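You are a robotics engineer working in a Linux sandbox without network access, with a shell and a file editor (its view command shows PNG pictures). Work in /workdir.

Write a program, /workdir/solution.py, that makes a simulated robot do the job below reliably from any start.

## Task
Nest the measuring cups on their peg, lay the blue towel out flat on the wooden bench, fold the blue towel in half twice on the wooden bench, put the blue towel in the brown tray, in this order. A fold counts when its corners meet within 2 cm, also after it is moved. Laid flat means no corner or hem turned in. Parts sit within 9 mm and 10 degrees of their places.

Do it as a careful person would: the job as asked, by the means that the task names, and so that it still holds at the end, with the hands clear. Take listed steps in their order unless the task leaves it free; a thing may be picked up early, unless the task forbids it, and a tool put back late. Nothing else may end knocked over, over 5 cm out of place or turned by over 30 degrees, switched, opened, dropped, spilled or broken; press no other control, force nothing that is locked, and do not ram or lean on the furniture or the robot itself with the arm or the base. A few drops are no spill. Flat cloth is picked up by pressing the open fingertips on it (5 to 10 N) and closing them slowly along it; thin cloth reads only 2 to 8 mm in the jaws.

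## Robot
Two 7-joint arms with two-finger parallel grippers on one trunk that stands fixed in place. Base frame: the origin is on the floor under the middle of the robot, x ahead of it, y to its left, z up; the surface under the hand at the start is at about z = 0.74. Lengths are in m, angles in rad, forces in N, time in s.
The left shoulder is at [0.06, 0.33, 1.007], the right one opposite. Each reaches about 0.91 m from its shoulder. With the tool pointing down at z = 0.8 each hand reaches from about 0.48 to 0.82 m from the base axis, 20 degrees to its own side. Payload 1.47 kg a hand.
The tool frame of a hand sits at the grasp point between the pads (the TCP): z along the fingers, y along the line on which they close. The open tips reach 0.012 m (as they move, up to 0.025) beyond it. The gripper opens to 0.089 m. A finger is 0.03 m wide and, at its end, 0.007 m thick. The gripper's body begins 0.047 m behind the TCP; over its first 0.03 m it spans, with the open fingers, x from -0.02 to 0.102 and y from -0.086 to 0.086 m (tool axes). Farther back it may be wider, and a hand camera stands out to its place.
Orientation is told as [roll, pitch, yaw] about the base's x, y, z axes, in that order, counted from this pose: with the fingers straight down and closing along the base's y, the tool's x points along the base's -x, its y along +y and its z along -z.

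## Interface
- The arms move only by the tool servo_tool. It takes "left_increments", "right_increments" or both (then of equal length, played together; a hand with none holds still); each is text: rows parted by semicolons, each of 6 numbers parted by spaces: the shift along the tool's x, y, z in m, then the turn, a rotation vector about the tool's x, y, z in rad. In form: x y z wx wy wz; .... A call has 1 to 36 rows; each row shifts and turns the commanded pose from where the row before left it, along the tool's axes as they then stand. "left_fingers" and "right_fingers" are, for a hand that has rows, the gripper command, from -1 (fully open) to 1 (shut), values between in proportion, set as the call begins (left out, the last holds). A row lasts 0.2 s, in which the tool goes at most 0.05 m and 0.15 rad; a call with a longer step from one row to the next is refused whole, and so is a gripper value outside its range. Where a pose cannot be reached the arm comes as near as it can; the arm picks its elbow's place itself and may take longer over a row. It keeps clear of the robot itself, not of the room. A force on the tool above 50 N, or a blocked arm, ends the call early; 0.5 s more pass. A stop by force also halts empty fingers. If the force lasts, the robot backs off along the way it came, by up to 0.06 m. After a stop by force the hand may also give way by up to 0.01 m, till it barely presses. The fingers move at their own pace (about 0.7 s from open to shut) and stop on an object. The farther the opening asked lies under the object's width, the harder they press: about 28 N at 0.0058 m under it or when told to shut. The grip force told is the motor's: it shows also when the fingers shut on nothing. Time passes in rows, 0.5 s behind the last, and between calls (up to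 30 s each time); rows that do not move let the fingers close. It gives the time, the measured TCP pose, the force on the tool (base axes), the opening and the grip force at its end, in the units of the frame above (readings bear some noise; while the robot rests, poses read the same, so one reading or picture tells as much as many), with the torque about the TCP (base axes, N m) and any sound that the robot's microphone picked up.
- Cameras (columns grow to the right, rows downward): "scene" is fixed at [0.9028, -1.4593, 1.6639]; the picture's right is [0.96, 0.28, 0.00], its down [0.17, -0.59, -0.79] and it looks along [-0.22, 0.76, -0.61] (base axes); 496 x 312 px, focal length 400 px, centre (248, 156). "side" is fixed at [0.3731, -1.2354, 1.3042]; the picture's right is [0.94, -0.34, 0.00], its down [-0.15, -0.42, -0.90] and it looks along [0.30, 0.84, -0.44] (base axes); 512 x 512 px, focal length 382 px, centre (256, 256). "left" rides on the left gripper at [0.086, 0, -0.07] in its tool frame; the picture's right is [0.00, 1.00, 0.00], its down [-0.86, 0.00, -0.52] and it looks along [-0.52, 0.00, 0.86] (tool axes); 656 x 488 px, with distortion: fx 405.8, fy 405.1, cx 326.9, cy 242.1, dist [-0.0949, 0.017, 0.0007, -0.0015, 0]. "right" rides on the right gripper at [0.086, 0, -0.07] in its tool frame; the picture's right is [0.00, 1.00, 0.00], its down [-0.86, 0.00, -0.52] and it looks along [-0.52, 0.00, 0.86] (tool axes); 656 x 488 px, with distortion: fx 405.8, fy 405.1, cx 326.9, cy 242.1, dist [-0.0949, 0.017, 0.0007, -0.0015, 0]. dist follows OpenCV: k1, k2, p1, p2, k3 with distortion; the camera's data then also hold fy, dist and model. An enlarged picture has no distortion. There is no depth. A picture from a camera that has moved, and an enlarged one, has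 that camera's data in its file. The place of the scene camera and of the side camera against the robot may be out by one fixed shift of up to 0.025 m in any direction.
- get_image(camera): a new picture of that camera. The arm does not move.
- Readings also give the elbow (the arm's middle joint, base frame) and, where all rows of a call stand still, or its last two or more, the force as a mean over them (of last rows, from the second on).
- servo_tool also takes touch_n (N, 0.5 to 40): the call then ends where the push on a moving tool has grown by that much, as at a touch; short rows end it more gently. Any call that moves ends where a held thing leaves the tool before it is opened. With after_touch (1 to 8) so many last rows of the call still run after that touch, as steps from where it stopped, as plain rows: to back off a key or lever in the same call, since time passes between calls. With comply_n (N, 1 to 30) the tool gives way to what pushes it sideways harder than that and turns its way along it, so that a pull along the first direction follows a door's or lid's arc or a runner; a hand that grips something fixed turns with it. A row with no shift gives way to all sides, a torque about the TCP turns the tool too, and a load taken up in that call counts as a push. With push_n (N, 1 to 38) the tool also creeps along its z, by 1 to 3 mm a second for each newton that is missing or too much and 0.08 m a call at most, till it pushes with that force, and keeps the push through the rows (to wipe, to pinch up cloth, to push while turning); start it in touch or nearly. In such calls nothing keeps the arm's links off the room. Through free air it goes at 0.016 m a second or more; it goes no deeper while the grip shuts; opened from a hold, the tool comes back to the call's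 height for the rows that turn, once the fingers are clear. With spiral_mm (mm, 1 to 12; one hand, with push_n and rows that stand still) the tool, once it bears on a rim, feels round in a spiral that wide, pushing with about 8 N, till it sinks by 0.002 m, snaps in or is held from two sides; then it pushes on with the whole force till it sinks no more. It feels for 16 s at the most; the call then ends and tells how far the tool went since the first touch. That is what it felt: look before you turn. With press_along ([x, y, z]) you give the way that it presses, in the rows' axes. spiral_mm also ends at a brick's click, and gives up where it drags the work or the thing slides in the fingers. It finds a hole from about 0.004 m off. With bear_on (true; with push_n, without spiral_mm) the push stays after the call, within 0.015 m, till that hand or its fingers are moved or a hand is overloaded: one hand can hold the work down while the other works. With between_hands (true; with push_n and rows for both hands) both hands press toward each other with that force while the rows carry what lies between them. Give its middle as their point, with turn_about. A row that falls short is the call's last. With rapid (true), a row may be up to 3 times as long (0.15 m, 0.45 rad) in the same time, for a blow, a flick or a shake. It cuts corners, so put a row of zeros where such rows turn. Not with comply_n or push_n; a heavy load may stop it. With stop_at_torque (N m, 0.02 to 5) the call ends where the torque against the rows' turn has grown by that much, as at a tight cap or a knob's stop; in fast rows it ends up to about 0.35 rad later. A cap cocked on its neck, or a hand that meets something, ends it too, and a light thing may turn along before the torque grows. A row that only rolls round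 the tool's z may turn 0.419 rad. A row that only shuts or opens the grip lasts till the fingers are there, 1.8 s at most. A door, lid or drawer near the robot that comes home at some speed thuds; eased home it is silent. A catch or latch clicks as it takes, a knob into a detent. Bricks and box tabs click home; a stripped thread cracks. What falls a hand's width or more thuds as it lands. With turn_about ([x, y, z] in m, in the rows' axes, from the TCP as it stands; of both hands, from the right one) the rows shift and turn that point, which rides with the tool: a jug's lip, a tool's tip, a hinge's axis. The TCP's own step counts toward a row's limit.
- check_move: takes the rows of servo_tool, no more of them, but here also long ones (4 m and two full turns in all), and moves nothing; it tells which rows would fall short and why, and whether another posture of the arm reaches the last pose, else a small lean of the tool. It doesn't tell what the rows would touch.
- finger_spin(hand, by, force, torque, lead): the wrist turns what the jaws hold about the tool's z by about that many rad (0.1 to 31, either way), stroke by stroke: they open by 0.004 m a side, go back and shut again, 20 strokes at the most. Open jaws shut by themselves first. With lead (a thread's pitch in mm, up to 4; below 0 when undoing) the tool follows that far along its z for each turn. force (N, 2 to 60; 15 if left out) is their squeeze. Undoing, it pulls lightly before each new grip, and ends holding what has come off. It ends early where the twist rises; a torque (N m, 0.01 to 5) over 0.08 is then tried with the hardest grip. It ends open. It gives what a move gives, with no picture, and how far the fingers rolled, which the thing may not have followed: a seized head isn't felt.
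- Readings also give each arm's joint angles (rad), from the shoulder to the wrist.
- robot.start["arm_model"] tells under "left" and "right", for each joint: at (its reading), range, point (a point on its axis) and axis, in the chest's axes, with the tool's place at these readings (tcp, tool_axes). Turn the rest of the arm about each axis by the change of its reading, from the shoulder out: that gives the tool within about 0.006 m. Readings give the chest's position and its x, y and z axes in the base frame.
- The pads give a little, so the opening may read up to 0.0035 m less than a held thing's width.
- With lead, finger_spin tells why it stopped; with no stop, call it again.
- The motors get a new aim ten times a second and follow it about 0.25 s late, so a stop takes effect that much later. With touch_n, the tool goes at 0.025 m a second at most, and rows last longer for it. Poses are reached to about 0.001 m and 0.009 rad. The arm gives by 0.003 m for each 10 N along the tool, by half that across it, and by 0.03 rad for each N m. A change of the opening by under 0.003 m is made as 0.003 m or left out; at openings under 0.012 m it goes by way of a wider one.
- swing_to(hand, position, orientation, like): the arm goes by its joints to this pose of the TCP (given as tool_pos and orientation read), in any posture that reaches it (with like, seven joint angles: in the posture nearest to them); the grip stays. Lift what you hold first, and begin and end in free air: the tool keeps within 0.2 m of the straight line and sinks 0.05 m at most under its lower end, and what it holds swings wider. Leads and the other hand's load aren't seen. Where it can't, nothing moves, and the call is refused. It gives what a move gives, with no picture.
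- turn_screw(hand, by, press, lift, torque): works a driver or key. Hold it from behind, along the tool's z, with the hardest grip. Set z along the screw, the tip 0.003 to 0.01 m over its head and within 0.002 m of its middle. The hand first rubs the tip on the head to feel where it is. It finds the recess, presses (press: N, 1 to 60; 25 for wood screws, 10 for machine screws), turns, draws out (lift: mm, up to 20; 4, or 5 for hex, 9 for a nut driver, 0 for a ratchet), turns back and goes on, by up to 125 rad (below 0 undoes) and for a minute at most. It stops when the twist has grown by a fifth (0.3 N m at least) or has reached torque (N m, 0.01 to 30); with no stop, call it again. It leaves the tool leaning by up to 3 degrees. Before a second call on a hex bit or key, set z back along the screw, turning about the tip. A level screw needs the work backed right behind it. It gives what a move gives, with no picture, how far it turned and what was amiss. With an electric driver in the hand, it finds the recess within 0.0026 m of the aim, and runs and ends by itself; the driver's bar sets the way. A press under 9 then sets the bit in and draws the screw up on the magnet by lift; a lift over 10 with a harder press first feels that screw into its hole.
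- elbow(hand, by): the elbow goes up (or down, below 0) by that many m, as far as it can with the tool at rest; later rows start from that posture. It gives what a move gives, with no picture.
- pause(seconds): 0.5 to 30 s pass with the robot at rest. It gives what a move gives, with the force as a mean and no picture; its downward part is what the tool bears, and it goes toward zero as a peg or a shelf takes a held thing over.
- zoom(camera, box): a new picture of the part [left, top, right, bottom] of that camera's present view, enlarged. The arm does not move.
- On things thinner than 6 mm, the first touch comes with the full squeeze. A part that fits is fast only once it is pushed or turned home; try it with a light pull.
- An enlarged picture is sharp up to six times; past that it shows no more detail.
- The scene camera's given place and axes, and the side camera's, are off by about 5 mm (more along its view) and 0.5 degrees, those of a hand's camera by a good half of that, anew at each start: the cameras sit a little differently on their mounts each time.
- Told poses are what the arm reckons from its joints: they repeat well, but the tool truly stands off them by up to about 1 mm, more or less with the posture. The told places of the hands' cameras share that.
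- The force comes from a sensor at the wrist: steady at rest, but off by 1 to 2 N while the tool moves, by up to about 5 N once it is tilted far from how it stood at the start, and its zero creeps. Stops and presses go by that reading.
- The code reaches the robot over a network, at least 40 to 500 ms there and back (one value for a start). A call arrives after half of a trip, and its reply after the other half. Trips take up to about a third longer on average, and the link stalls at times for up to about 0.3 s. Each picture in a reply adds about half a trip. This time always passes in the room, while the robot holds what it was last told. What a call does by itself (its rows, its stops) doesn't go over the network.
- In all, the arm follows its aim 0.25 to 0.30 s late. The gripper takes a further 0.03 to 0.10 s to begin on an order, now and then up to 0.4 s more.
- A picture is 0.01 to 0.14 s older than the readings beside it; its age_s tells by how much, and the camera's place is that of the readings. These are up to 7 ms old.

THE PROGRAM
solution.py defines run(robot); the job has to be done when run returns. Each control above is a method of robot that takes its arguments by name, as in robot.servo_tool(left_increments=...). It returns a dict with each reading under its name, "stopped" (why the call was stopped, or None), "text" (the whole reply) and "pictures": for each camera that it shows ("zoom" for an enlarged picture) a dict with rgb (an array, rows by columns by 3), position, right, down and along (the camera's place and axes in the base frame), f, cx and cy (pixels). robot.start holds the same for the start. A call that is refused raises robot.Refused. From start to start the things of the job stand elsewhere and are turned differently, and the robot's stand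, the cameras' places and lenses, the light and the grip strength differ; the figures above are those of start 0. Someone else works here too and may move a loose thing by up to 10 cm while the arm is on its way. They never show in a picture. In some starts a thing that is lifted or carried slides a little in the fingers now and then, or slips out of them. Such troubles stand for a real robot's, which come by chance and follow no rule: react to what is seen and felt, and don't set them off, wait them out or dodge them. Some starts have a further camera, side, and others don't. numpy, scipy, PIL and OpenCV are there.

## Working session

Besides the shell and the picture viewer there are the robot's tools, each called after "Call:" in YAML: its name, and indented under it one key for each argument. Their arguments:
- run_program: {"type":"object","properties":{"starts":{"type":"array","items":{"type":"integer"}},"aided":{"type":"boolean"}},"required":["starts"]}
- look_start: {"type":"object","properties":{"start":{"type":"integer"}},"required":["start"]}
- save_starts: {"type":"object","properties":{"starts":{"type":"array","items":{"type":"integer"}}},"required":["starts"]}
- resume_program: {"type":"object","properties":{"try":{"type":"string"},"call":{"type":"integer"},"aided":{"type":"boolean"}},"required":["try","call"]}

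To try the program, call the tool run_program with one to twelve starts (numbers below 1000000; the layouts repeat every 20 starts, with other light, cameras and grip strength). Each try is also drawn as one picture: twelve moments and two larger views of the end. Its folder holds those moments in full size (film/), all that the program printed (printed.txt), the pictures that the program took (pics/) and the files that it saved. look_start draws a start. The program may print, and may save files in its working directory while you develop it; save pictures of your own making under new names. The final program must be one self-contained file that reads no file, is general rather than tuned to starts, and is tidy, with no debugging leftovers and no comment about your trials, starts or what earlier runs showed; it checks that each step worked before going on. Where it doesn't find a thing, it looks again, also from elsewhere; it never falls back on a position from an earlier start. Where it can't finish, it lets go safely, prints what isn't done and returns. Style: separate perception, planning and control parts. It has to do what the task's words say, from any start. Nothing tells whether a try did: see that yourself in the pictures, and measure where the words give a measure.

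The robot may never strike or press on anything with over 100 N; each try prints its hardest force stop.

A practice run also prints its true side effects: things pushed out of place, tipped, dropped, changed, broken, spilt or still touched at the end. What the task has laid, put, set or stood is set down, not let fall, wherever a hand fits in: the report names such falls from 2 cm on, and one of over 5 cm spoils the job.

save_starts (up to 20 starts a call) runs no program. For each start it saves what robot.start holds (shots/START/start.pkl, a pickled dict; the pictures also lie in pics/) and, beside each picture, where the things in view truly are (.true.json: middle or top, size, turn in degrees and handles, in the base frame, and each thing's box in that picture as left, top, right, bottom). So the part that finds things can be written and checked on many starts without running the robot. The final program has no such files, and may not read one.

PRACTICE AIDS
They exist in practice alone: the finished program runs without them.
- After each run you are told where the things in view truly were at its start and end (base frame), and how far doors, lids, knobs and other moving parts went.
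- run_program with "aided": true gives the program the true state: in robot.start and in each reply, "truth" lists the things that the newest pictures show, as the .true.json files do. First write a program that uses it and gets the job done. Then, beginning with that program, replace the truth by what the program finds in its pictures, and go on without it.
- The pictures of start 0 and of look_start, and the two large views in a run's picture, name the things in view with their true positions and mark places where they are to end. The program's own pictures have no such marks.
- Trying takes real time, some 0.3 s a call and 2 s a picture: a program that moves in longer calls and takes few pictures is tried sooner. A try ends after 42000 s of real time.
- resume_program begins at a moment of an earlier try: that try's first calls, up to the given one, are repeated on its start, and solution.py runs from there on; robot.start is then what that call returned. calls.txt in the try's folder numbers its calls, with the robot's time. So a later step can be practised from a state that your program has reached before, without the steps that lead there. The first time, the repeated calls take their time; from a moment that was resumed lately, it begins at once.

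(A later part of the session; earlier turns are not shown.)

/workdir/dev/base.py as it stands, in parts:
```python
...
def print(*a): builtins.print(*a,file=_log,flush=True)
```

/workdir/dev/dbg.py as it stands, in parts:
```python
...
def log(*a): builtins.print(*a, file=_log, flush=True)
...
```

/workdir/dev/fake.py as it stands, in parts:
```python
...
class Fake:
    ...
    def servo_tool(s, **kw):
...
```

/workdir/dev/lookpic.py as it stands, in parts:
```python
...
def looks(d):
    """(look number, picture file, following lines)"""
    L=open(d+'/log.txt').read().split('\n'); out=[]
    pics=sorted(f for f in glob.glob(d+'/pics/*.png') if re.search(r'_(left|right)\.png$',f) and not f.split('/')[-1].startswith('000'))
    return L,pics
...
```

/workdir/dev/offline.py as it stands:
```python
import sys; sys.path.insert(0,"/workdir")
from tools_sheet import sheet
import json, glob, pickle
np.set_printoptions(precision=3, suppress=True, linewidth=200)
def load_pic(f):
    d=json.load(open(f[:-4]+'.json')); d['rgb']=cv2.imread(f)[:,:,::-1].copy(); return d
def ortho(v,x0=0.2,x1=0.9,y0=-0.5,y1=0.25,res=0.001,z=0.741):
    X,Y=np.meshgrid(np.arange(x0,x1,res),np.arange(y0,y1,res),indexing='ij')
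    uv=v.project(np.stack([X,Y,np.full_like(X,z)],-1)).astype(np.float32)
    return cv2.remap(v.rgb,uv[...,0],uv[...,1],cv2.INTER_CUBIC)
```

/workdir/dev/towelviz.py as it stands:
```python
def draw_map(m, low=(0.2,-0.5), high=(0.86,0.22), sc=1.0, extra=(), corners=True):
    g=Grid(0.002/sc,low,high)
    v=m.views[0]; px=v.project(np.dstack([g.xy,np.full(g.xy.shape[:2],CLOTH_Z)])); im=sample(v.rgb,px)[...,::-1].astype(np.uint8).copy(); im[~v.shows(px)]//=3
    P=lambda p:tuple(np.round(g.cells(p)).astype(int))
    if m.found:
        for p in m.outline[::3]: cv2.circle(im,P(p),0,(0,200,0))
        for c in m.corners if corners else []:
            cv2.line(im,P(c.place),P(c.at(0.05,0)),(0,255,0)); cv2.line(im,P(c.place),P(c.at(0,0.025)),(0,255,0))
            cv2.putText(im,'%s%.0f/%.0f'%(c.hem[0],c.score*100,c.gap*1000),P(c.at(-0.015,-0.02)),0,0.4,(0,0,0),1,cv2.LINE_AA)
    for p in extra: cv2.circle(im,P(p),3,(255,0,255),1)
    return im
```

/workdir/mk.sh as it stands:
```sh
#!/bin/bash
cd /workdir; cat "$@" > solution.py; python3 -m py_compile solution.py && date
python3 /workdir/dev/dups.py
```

View /workdir/tmp/a.png

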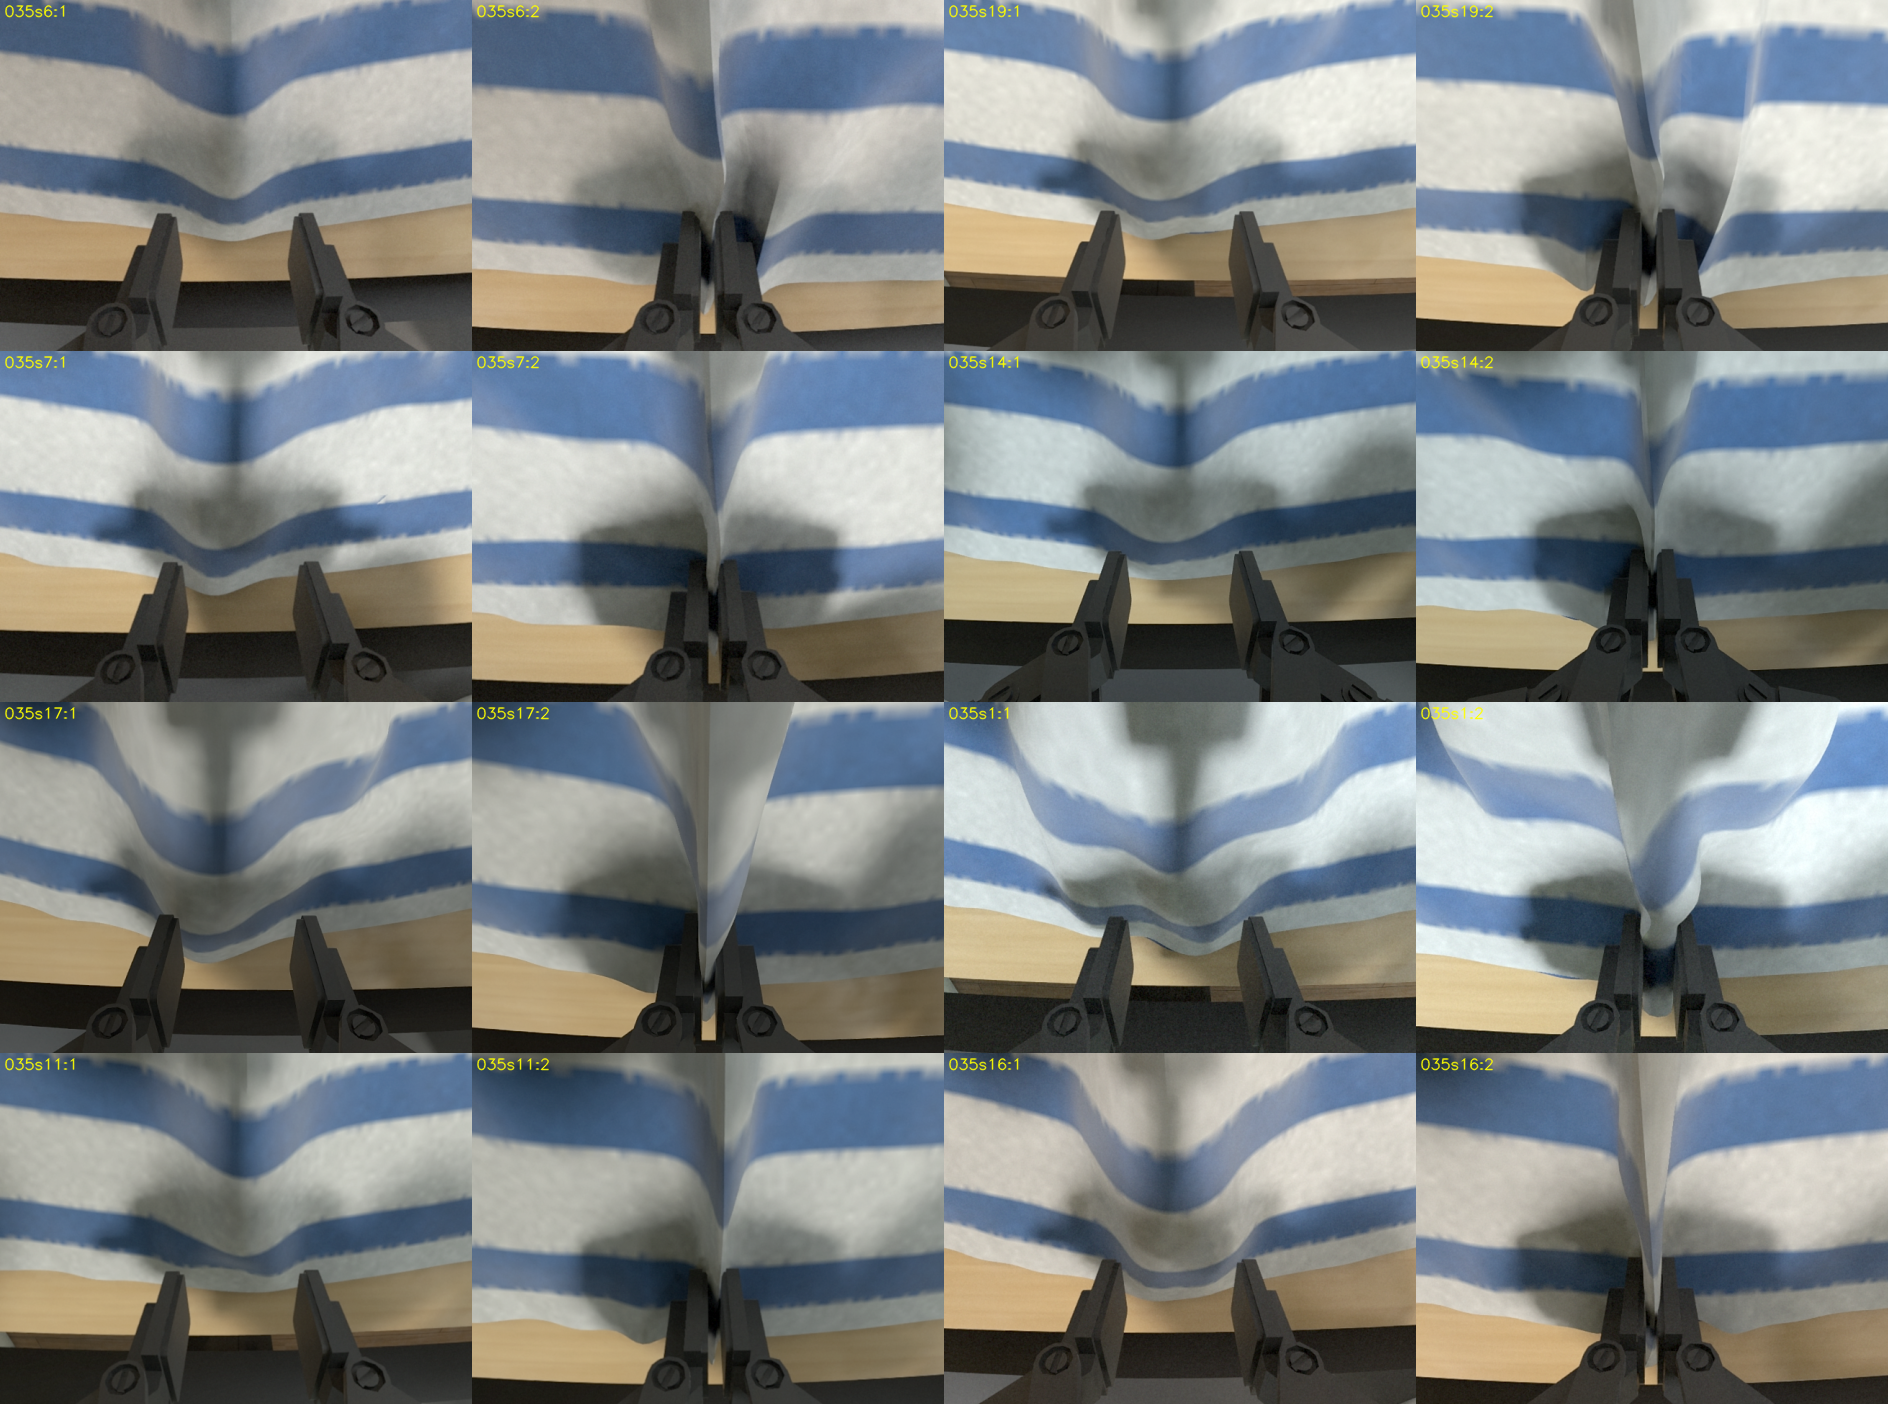

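```bash
cd /workdir && cat > tmp/shear.py <<'E'
import re,ast,glob,sys,numpy as np
for d in sorted(glob.glob(f'runs/{sys.argv[1]}_*'),key=lambda d:int(d.split('start')[1])):
    L=open(d+'/log.txt').read().split('\n'); K=None
    for i,l in enumerate(L):
        if l.startswith('LOOK') and '[[' in l: K=np.array(ast.literal_eval(l[l.rindex('[['):]))
        if l.startswith('  QUAD'): q=l
        if l.startswith('ACTION fold1'): K0=K; q0=q
        if l.startswith('ERR fold1'):
            a=(K0[1]+K0[2]-K0[0]-K0[3])[:2]/2; b=(K0[3]+K0[2]-K0[0]-K0[1])[:2]/2
            g=a@b/np.linalg.norm(a)/np.linalg.norm(b)
            b1=(K[3]+K[2]-K[0]-K[1])[:2]; b1/=np.linalg.norm(b1)
            print(d[-7:],'len %.0f wid %.0f'%(1000*np.linalg.norm(a),1000*np.linalg.norm(b)),'hems %.0f %.0f'%(1000*np.linalg.norm(K0[3]-K0[0]),1000*np.linalg.norm(K0[2]-K0[1])),'shear*450 %.1f'%(g*450),'-> 0-1, 3-2 along 0->3: %.1f %.1f'%(1000*(K[0]-K[1])[:2]@b1,1000*(K[3]-K[2])[:2]@b1), 'hems after %.0f %.0f'%(1000*np.linalg.norm(K[3]-K[0]),1000*np.linalg.norm(K[2]-K[1])), 'z',np.round((K0[:,2]-.741)*1000), q0[7:60])
E
python3 tmp/shear.py 035
```

```text
_start0 len 454 wid 332 hems 330 334 shear*450 5.2 -> 0-1, 3-2 along 0->3: -2.0 -6.0 hems after 333 337 z [0. 7. 0. 0.] sides [0.456 0.336 0.46  0.338] gaps [2. 3. 7. 5.] le
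_start1 len 450 wid 326 hems 332 321 shear*450 15.2 -> 0-1, 3-2 along 0->3: -2.0 -2.0 hems after 335 335 z [ 0. 22.  2.  0.] sides [0.456 0.337 0.459 0.337] gaps [ 3.  3.  6. 12.
_start2 len 455 wid 330 hems 328 331 shear*450 8.8 -> 0-1, 3-2 along 0->3: -3.0 -6.0 hems after 334 337 z [ 0. 12.  0.  0.] sides [0.457 0.336 0.457 0.336] gaps [4. 3. 6. 2.] le
_start5 len 448 wid 322 hems 312 332 shear*450 22.6 -> 0-1, 3-2 along 0->3: -3.0 -21.6 hems after 316 335 z [0. 0. 0. 0.] sides [0.457 0.335 0.459 0.337] gaps [ 3.  3.  5. 18.
_start6 len 457 wid 333 hems 333 332 shear*450 3.8 -> 0-1, 3-2 along 0->3: -2.0 -4.0 hems after 336 338 z [0. 8. 0. 0.] sides [0.456 0.336 0.461 0.336] gaps [3. 3. 5. 3.] le
_start7 len 455 wid 331 hems 329 333 shear*450 6.3 -> 0-1, 3-2 along 0->3: -5.0 -7.0 hems after 334 336 z [0. 0. 0. 2.] sides [0.461 0.337 0.457 0.335] gaps [4. 6. 6. 4.] le
start11 len 457 wid 331 hems 330 332 shear*450 3.6 -> 0-1, 3-2 along 0->3: -3.0 -12.0 hems after 330 339 z [0. 4. 3. 0.] sides [0.458 0.335 0.457 0.337] gaps [1. 5. 5. 2.] le
start12 len 453 wid 329 hems 325 333 shear*450 8.7 -> 0-1, 3-2 along 0->3: -2.0 -8.0 hems after 331 337 z [ 1.  9.  0. 10.] sides [0.459 0.337 0.458 0.337] gaps [5. 5. 5. 2.] le
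start14 len 455 wid 328 hems 330 326 shear*450 8.8 -> 0-1, 3-2 along 0->3: -4.0 -5.0 hems after 335 336 z [ 0. 18.  0.  6.] sides [0.46  0.336 0.458 0.336] gaps [3. 3. 5. 3.] le
start16 len 453 wid 329 hems 326 333 shear*450 0.8 -> 0-1, 3-2 along 0->3: -3.0 -6.0 hems after 331 334 z [0. 1. 0. 9.] sides [0.457 0.337 0.458 0.337] gaps [4. 5. 7. 5.] le
start17 len 455 wid 331 hems 332 330 shear*450 1.2 -> 0-1, 3-2 along 0->3: -2.0 -3.0 hems after 335 336 z [0. 0. 0. 0.] sides [0.456 0.337 0.458 0.336] gaps [3. 5. 5. 6.] le
start19 len 455 wid 333 hems 335 331 shear*450 10.5 -> 0-1, 3-2 along 0->3: -4.0 -2.0 hems after 339 337 z [ 0. 18.  0.  0.] sides [0.457 0.337 0.458 0.336] gaps [1. 1. 4. 3.] le
```

```bash
cd /workdir && cat > tmp/pairs.py <<'E'
import re,ast,glob,sys,os,numpy as np,subprocess
args=[]
for d in sorted(glob.glob(f'runs/{sys.argv[1]}_*'),key=lambda d:int(d.split('start')[1])):
    s=d.split('start')[1]; L=open(d+'/log.txt').read().split('\n'); looks={}
    for l in L:
        if l.startswith('LOOK'): n=int(l.split()[1]); looks[n]=np.array(ast.literal_eval(l[l.rindex('[['):]))
    for l in L:
        if l.startswith('LOOK'): n=int(l.split()[1])
        if l.startswith('ACTION smooth far') and n+1 in looks:
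            K=looks[n]; far=np.argsort(-K[:,0])[:2]; k=[int(x) for x in far if x in (1,3)][0]
            args+= [f'{sys.argv[1]}s{s}:{n}:{k}', f'{sys.argv[1]}s{s}:{n+1}:{k}']
print(' '.join(args))
E
python3 dev/zoommap.py 10 0.06 186 $(python3 tmp/pairs.py 035)
```

```text
(no output)
```

View /workdir/tmp/a.png

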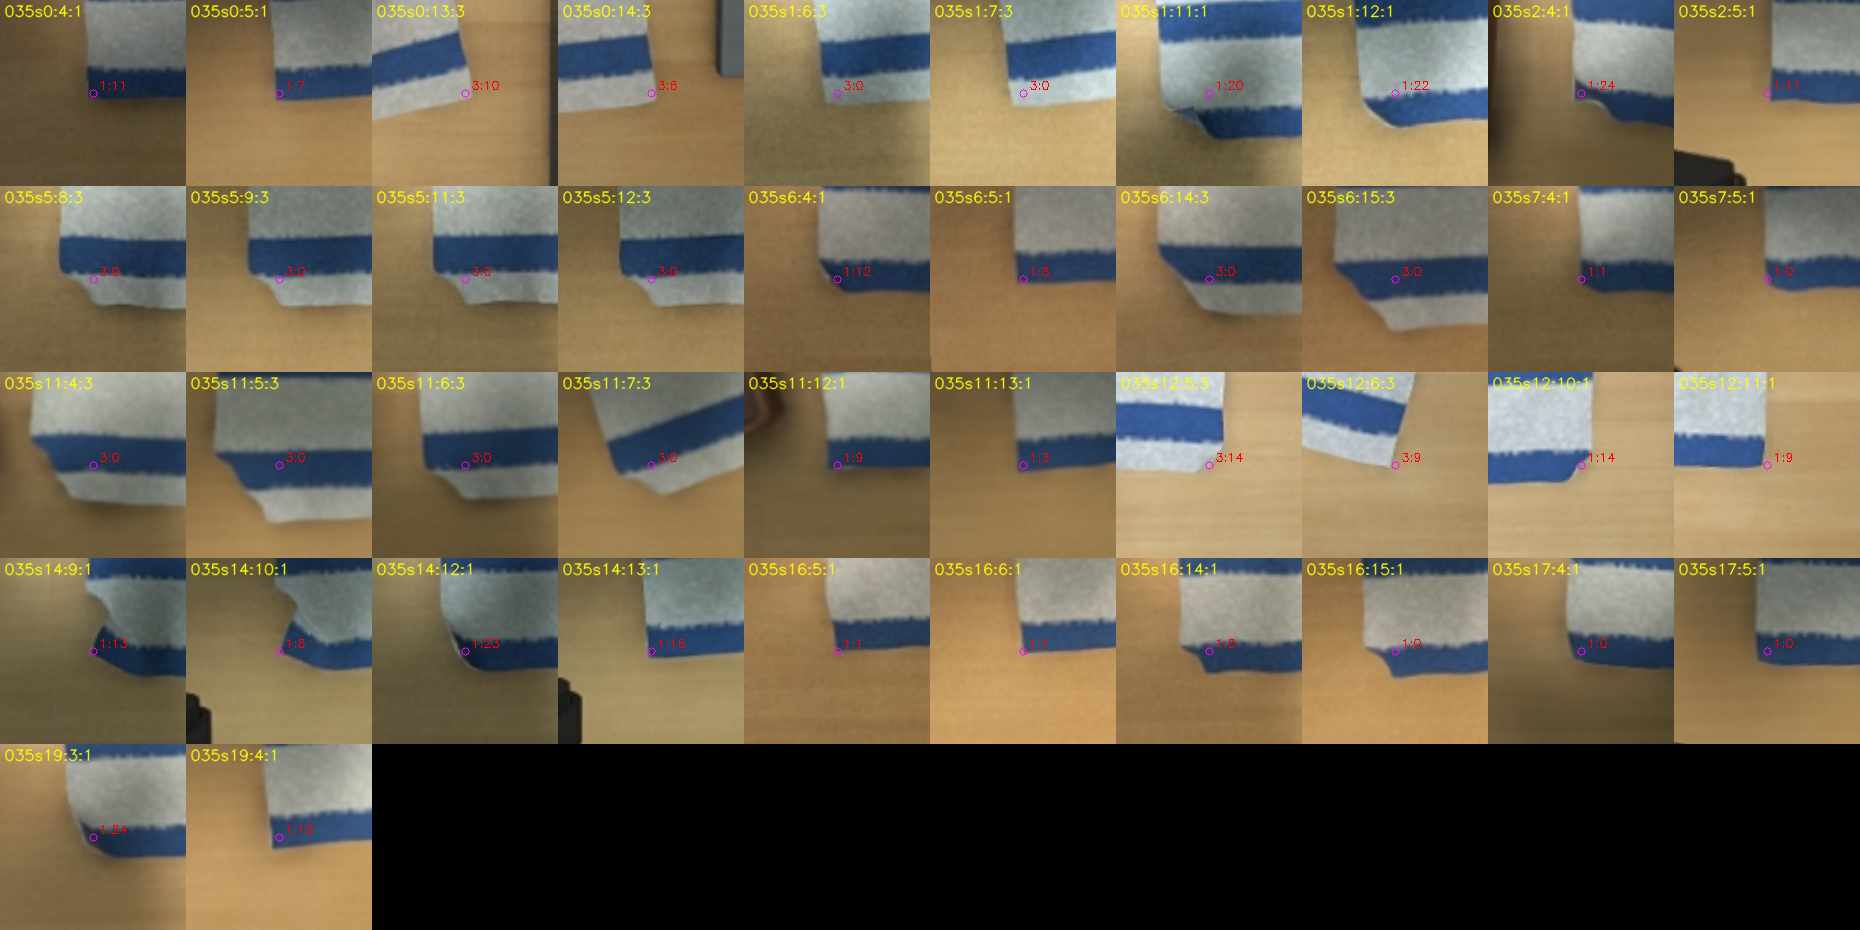

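```bash
cd /workdir && cp -r src src_bak_035 && cat > solution.py <<'E'
import time
def run(robot):
    print("begin", time.time())
    for k in range(3):
        robot.servo_tool(left_increments="; ".join(["0 0 0.001 0 0 0", "0 0 -0.001 0 0 0"] * 15))
    print("end", time.time())
E
```

```text
(no output)
```

Call:
run_program:
  starts: [0,1]
  aided: true

```text
start 0: the program ran to its end; ended at 20 s after 3 calls; force stops 0; side effects: none; picture: runs/036_start0/film.png
truly, at the start (base frame, m): teal measuring cup middle [0.438, 0.175, 0.784], turned -91.0 degrees; yellow measuring cup middle [0.403, 0.354, 0.772], turned -114.0 degrees; pink measuring cup middle [0.585, 0.193, 0.772], turned 179.0 degrees; orange measuring cup middle [0.678, 0.066, 0.756], turned 1.0 degrees; white measuring cup middle [0.668, 0.331, 0.772], turned 101.0 degrees; blue towel middle [0.412, -0.174, 0.765], its own corners [[0.491, -0.258, 0.741], [0.449, -0.118, 0.76], [0.411, -0.122, 0.815], [0.359, -0.29, 0.742]], 22% lying open; wooden bench top [0.665, -0.16, 0.74], turned -90.0 degrees; linen tray top [0.472, -0.551, 0.746], turned -80.0 degrees; cup board middle [0.535, 0.232, 0.746], turned -91.0 degrees
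truly, at the end (base frame, m): teal measuring cup middle [0.438, 0.175, 0.784], turned -91.0 degrees; yellow measuring cup middle [0.403, 0.354, 0.772], turned -114.0 degrees; pink measuring cup middle [0.585, 0.193, 0.772], turned 179.0 degrees; orange measuring cup middle [0.678, 0.066, 0.756], turned 1.0 degrees; white measuring cup middle [0.668, 0.331, 0.772], turned 101.0 degrees; blue towel middle [0.412, -0.174, 0.765], its own corners [[0.491, -0.258, 0.741], [0.449, -0.118, 0.76], [0.411, -0.122, 0.815], [0.359, -0.29, 0.742]], 22% lying open; wooden bench top [0.665, -0.16, 0.74], turned -90.0 degrees; linen tray top [0.472, -0.551, 0.746], turned -80.0 degrees; cup board middle [0.535, 0.232, 0.746], turned -91.0 degrees
begin 1798800582.4393919
end 1798800592.0530548

start 1: the program ran to its end; ended at 20 s after 3 calls; force stops 0; side effects: none; picture: runs/036_start1/film.png
truly, at the start (base frame, m): teal measuring cup middle [0.376, 0.245, 0.784], turned -93.0 degrees; yellow measuring cup middle [0.342, 0.414, 0.774], turned -36.0 degrees; pink measuring cup middle [0.528, 0.246, 0.772], turned -163.0 degrees; orange measuring cup middle [0.742, 0.291, 0.76], turned 142.0 degrees; white measuring cup middle [0.556, 0.413, 0.772], turned -145.0 degrees; blue towel middle [0.448, -0.02, 0.759], its own corners [[0.518, -0.128, 0.741], [0.47, 0.037, 0.741], [0.515, 0.026, 0.761], [0.332, -0.106, 0.742]], 29% lying open; wooden bench top [0.665, -0.06, 0.74], turned -90.0 degrees; linen tray top [0.459, -0.418, 0.746], turned -103.0 degrees; cup board middle [0.476, 0.299, 0.746], turned -93.0 degrees
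truly, at the end (base frame, m): teal measuring cup middle [0.376, 0.245, 0.784], turned -93.0 degrees; yellow measuring cup middle [0.342, 0.414, 0.774], turned -36.0 degrees; pink measuring cup middle [0.528, 0.246, 0.772], turned -163.0 degrees; orange measuring cup middle [0.742, 0.291, 0.76], turned 142.0 degrees; white measuring cup middle [0.556, 0.413, 0.772], turned -145.0 degrees; blue towel middle [0.448, -0.02, 0.759], its own corners [[0.518, -0.128, 0.741], [0.47, 0.037, 0.741], [0.515, 0.026, 0.761], [0.332, -0.106, 0.742]], 29% lying open; wooden bench top [0.665, -0.06, 0.74], turned -90.0 degrees; linen tray top [0.459, -0.418, 0.746], turned -103.0 degrees; cup board middle [0.476, 0.299, 0.746], turned -93.0 degrees
begin 1798800582.133316
end 1798800593.1598394
```

Call:
run_program:
  starts: [2,3]
  aided: true

```text
start 2: the program ran to its end; ended at 20 s after 3 calls; force stops 0; side effects: none; picture: runs/037_start2/film.png
truly, at the start (base frame, m): teal measuring cup middle [0.344, 0.186, 0.784], turned -90.0 degrees; yellow measuring cup middle [0.354, 0.348, 0.772], turned 158.0 degrees; pink measuring cup middle [0.491, 0.205, 0.772], turned 180.0 degrees; orange measuring cup middle [0.602, 0.197, 0.772], turned 23.0 degrees; white measuring cup middle [0.57, 0.346, 0.772], turned 124.0 degrees; blue towel middle [0.403, -0.055, 0.761], its own corners [[0.498, -0.135, 0.741], [0.423, 0.003, 0.752], [0.448, -0.01, 0.762], [0.335, -0.171, 0.742]], 27% lying open; wooden bench top [0.615, -0.11, 0.74], turned -90.0 degrees; linen tray top [0.424, -0.418, 0.746], turned -94.0 degrees; cup board middle [0.441, 0.244, 0.746], turned -90.0 degrees; brown tray middle [0.424, -0.418, 0.757], turned -94.0 degrees
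truly, at the end (base frame, m): teal measuring cup middle [0.344, 0.186, 0.784], turned -90.0 degrees; yellow measuring cup middle [0.354, 0.348, 0.772], turned 158.0 degrees; pink measuring cup middle [0.491, 0.205, 0.772], turned 180.0 degrees; orange measuring cup middle [0.602, 0.197, 0.772], turned 23.0 degrees; white measuring cup middle [0.57, 0.346, 0.772], turned 124.0 degrees; blue towel middle [0.403, -0.055, 0.761], its own corners [[0.498, -0.135, 0.741], [0.423, 0.003, 0.752], [0.448, -0.01, 0.762], [0.335, -0.171, 0.742]], 27% lying open; wooden bench top [0.615, -0.11, 0.74], turned -90.0 degrees; linen tray top [0.424, -0.418, 0.746], turned -94.0 degrees; cup board middle [0.441, 0.244, 0.746], turned -90.0 degrees; brown tray middle [0.424, -0.418, 0.757], turned -94.0 degrees
begin 1798800611.273078
end 1798800620.673986

start 3: the program ran to its end; ended at 20 s after 3 calls; force stops 0; side effects: none; picture: runs/037_start3/film.png
truly, at the start (base frame, m): teal measuring cup middle [0.407, 0.136, 0.784], turned -15.0 degrees; yellow measuring cup middle [0.496, 0.399, 0.768], turned 101.0 degrees; pink measuring cup middle [0.535, 0.227, 0.772], turned -180.0 degrees; orange measuring cup middle [0.712, 0.135, 0.756], turned 69.0 degrees; white measuring cup middle [0.661, 0.321, 0.772], turned 21.0 degrees; blue towel middle [0.475, -0.034, 0.759], its own corners [[0.553, -0.141, 0.741], [0.515, 0.031, 0.741], [0.579, 0.073, 0.76], [0.318, -0.08, 0.741]], 33% lying open; wooden bench top [0.665, -0.11, 0.74], turned -90.0 degrees; linen tray top [0.472, -0.387, 0.746], turned -108.0 degrees; cup board middle [0.485, 0.265, 0.746], turned -90.0 degrees; brown tray middle [0.472, -0.387, 0.757], turned -108.0 degrees
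truly, at the end (base frame, m): teal measuring cup middle [0.407, 0.136, 0.784], turned -15.0 degrees; yellow measuring cup middle [0.496, 0.399, 0.768], turned 101.0 degrees; pink measuring cup middle [0.535, 0.227, 0.772], turned -180.0 degrees; orange measuring cup middle [0.712, 0.135, 0.756], turned 69.0 degrees; white measuring cup middle [0.661, 0.321, 0.772], turned 21.0 degrees; blue towel middle [0.475, -0.034, 0.759], its own corners [[0.553, -0.141, 0.741], [0.515, 0.031, 0.741], [0.579, 0.073, 0.76], [0.318, -0.08, 0.741]], 33% lying open; wooden bench top [0.665, -0.11, 0.74], turned -90.0 degrees; linen tray top [0.472, -0.387, 0.746], turned -108.0 degrees; cup board middle [0.485, 0.265, 0.746], turned -90.0 degrees; brown tray middle [0.472, -0.387, 0.757], turned -108.0 degrees
begin 1798800611.5928762
end 1798800621.4875543
```

```bash
cd /workdir; for d in runs/036* runs/037*; do echo $d; cat $d/printed.txt; done
```

```text
runs/036_start0
begin 1798800582.4393919
end 1798800592.0530548
runs/036_start1
begin 1798800582.133316
end 1798800593.1598394
runs/037_start2
begin 1798800611.273078
end 1798800620.673986
runs/037_start3
begin 1798800611.5928762
end 1798800621.4875543
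```

```bash
cd /workdir; ls; wc -l src/* dev/*.py; cat mkt.sh; cat dev/run_t6.py
```

```text
__pycache__
cupsum.sh
dev
fl.sh
maps.py
mk.sh
mkt.sh
pics
runs
shots
shots.py
show.py
solution.py
src
src_bak_015
src_bak_029
src_bak_030
src_bak_032
src_bak_034
src_bak_035
src_bak_cups
start0
sum.sh
tmp
tools_sheet.py
   131 src/00_head.py
   248 src/20_vision.py
   227 src/30_cups.py
   104 src/35_bench.py
   191 src/37_towel.py
   138 src/40_plan.py
   173 src/42_plan_cups.py
   296 src/44_plan_towel.py
   150 src/50_control.py
   243 src/60_cupjob.py
   295 src/70_toweljob.py
    14 src/90_run.py
    45 dev/base.py
    16 dev/callpic.py
    28 dev/colours.py
    20 dev/colours2.py
    23 dev/cupdata.py
    45 dev/dbg.py
    11 dev/dups.py
    14 dev/exp1.py
    32 dev/exp2.py
    24 dev/exp3.py
    34 dev/exp4.py
    27 dev/exp5.py
    21 dev/exp6.py
    48 dev/exp_common.py
    34 dev/fake.py
    42 dev/fit_dims.py
    51 dev/fit_fingers.py
    12 dev/fsheet.py
    23 dev/kin.py
    11 dev/lookpic.py
    10 dev/offline.py
   173 dev/old_control.py
    84 dev/proto_fold.py
    12 dev/run_cups.py
    30 dev/run_e1.py
    38 dev/run_e2.py
     6 dev/run_e3.py
    32 dev/run_e4.py
    19 dev/run_e5.py
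    64 dev/run_e6.py
     8 dev/run_t1.py
    16 dev/run_t2.py
    38 dev/run_t3.py
    39 dev/run_t4.py
    56 dev/run_t5.py
    21 dev/run_t6.py
    15 dev/shotpic.py
     3 dev/stack.py
     9 dev/t1.py
    13 dev/t2.py
     6 dev/t3.py
     9 dev/t4.py
    15 dev/t5.py
    10 dev/t6.py
    21 dev/t7.py
    15 dev/t8.py
    13 dev/t9.py
    16 dev/test_cups.py
    15 dev/test_grasp.py
    23 dev/test_mount.py
     9 dev/test_mount2.py
    25 dev/test_rect.py
    96 dev/towel_dbg.py
    11 dev/towelviz.py
     6 dev/truth.py
     7 dev/wsheet.py
    20 dev/zoommap.py
  3774 total
#!/bin/bash
cd /workdir; ./mk.sh src/00* src/20* src/3* src/4* src/50* src/60* src/7* src/90* dev/dbg.py dev/towelviz.py dev/towel_dbg.py "$@"
def run(robot):
    r, arms, eyes, hands = setup(robot, type(robot).__name__ != 'Fake')
    job, t0, n, scene = TowelJob(hands), r.t, start_no(), hands.scene
    STYLE.update(side=0.02, two=n % 2, tent=(0.08, 0.05)[n // 2 % 2], scoop=(0.22, 0.5)[n // 4 % 2]); log('STYLE', STYLE)
    stage, target, gos = None, scene.bed.middle, 0
    while r.t < t0 + (520 if stage is None else 650):
        FOLDED[0] = stage is not None
        towel = job.find(target, 0.58 if stage in (None, 1) else 0.45)
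        if not towel: return log('LOST')
        q = Quad(towel)
        if stage: fold_errors(r, ('fold1', 'fold2', 'tray')[stage - 1])
        elif towel.area > 0.88 * 0.1512: corner_errors(r, q); log('RESULT flat', q.is_flat(), q.is_open(), 'look', NLOOK[0], 't', r.t - t0)
        if stage is None and not job.spreading.hems and (q.is_flat() or q.is_open() and gos >= 4):
            stage, target, gos = 1, job.folding.first(q), 0
        elif stage == 1 and 0.068 < towel.area < 0.088:
            stage, target = 2, job.folding.second(q)
        elif stage == 2 and 0.034 < towel.area < 0.046:
            stage, target = 3, job.folding.put_away(q)
        else:
            gos += bool(job.spreading.hems)
            job.spreading.step(towel); stage, target = None, scene.bed.middle
```

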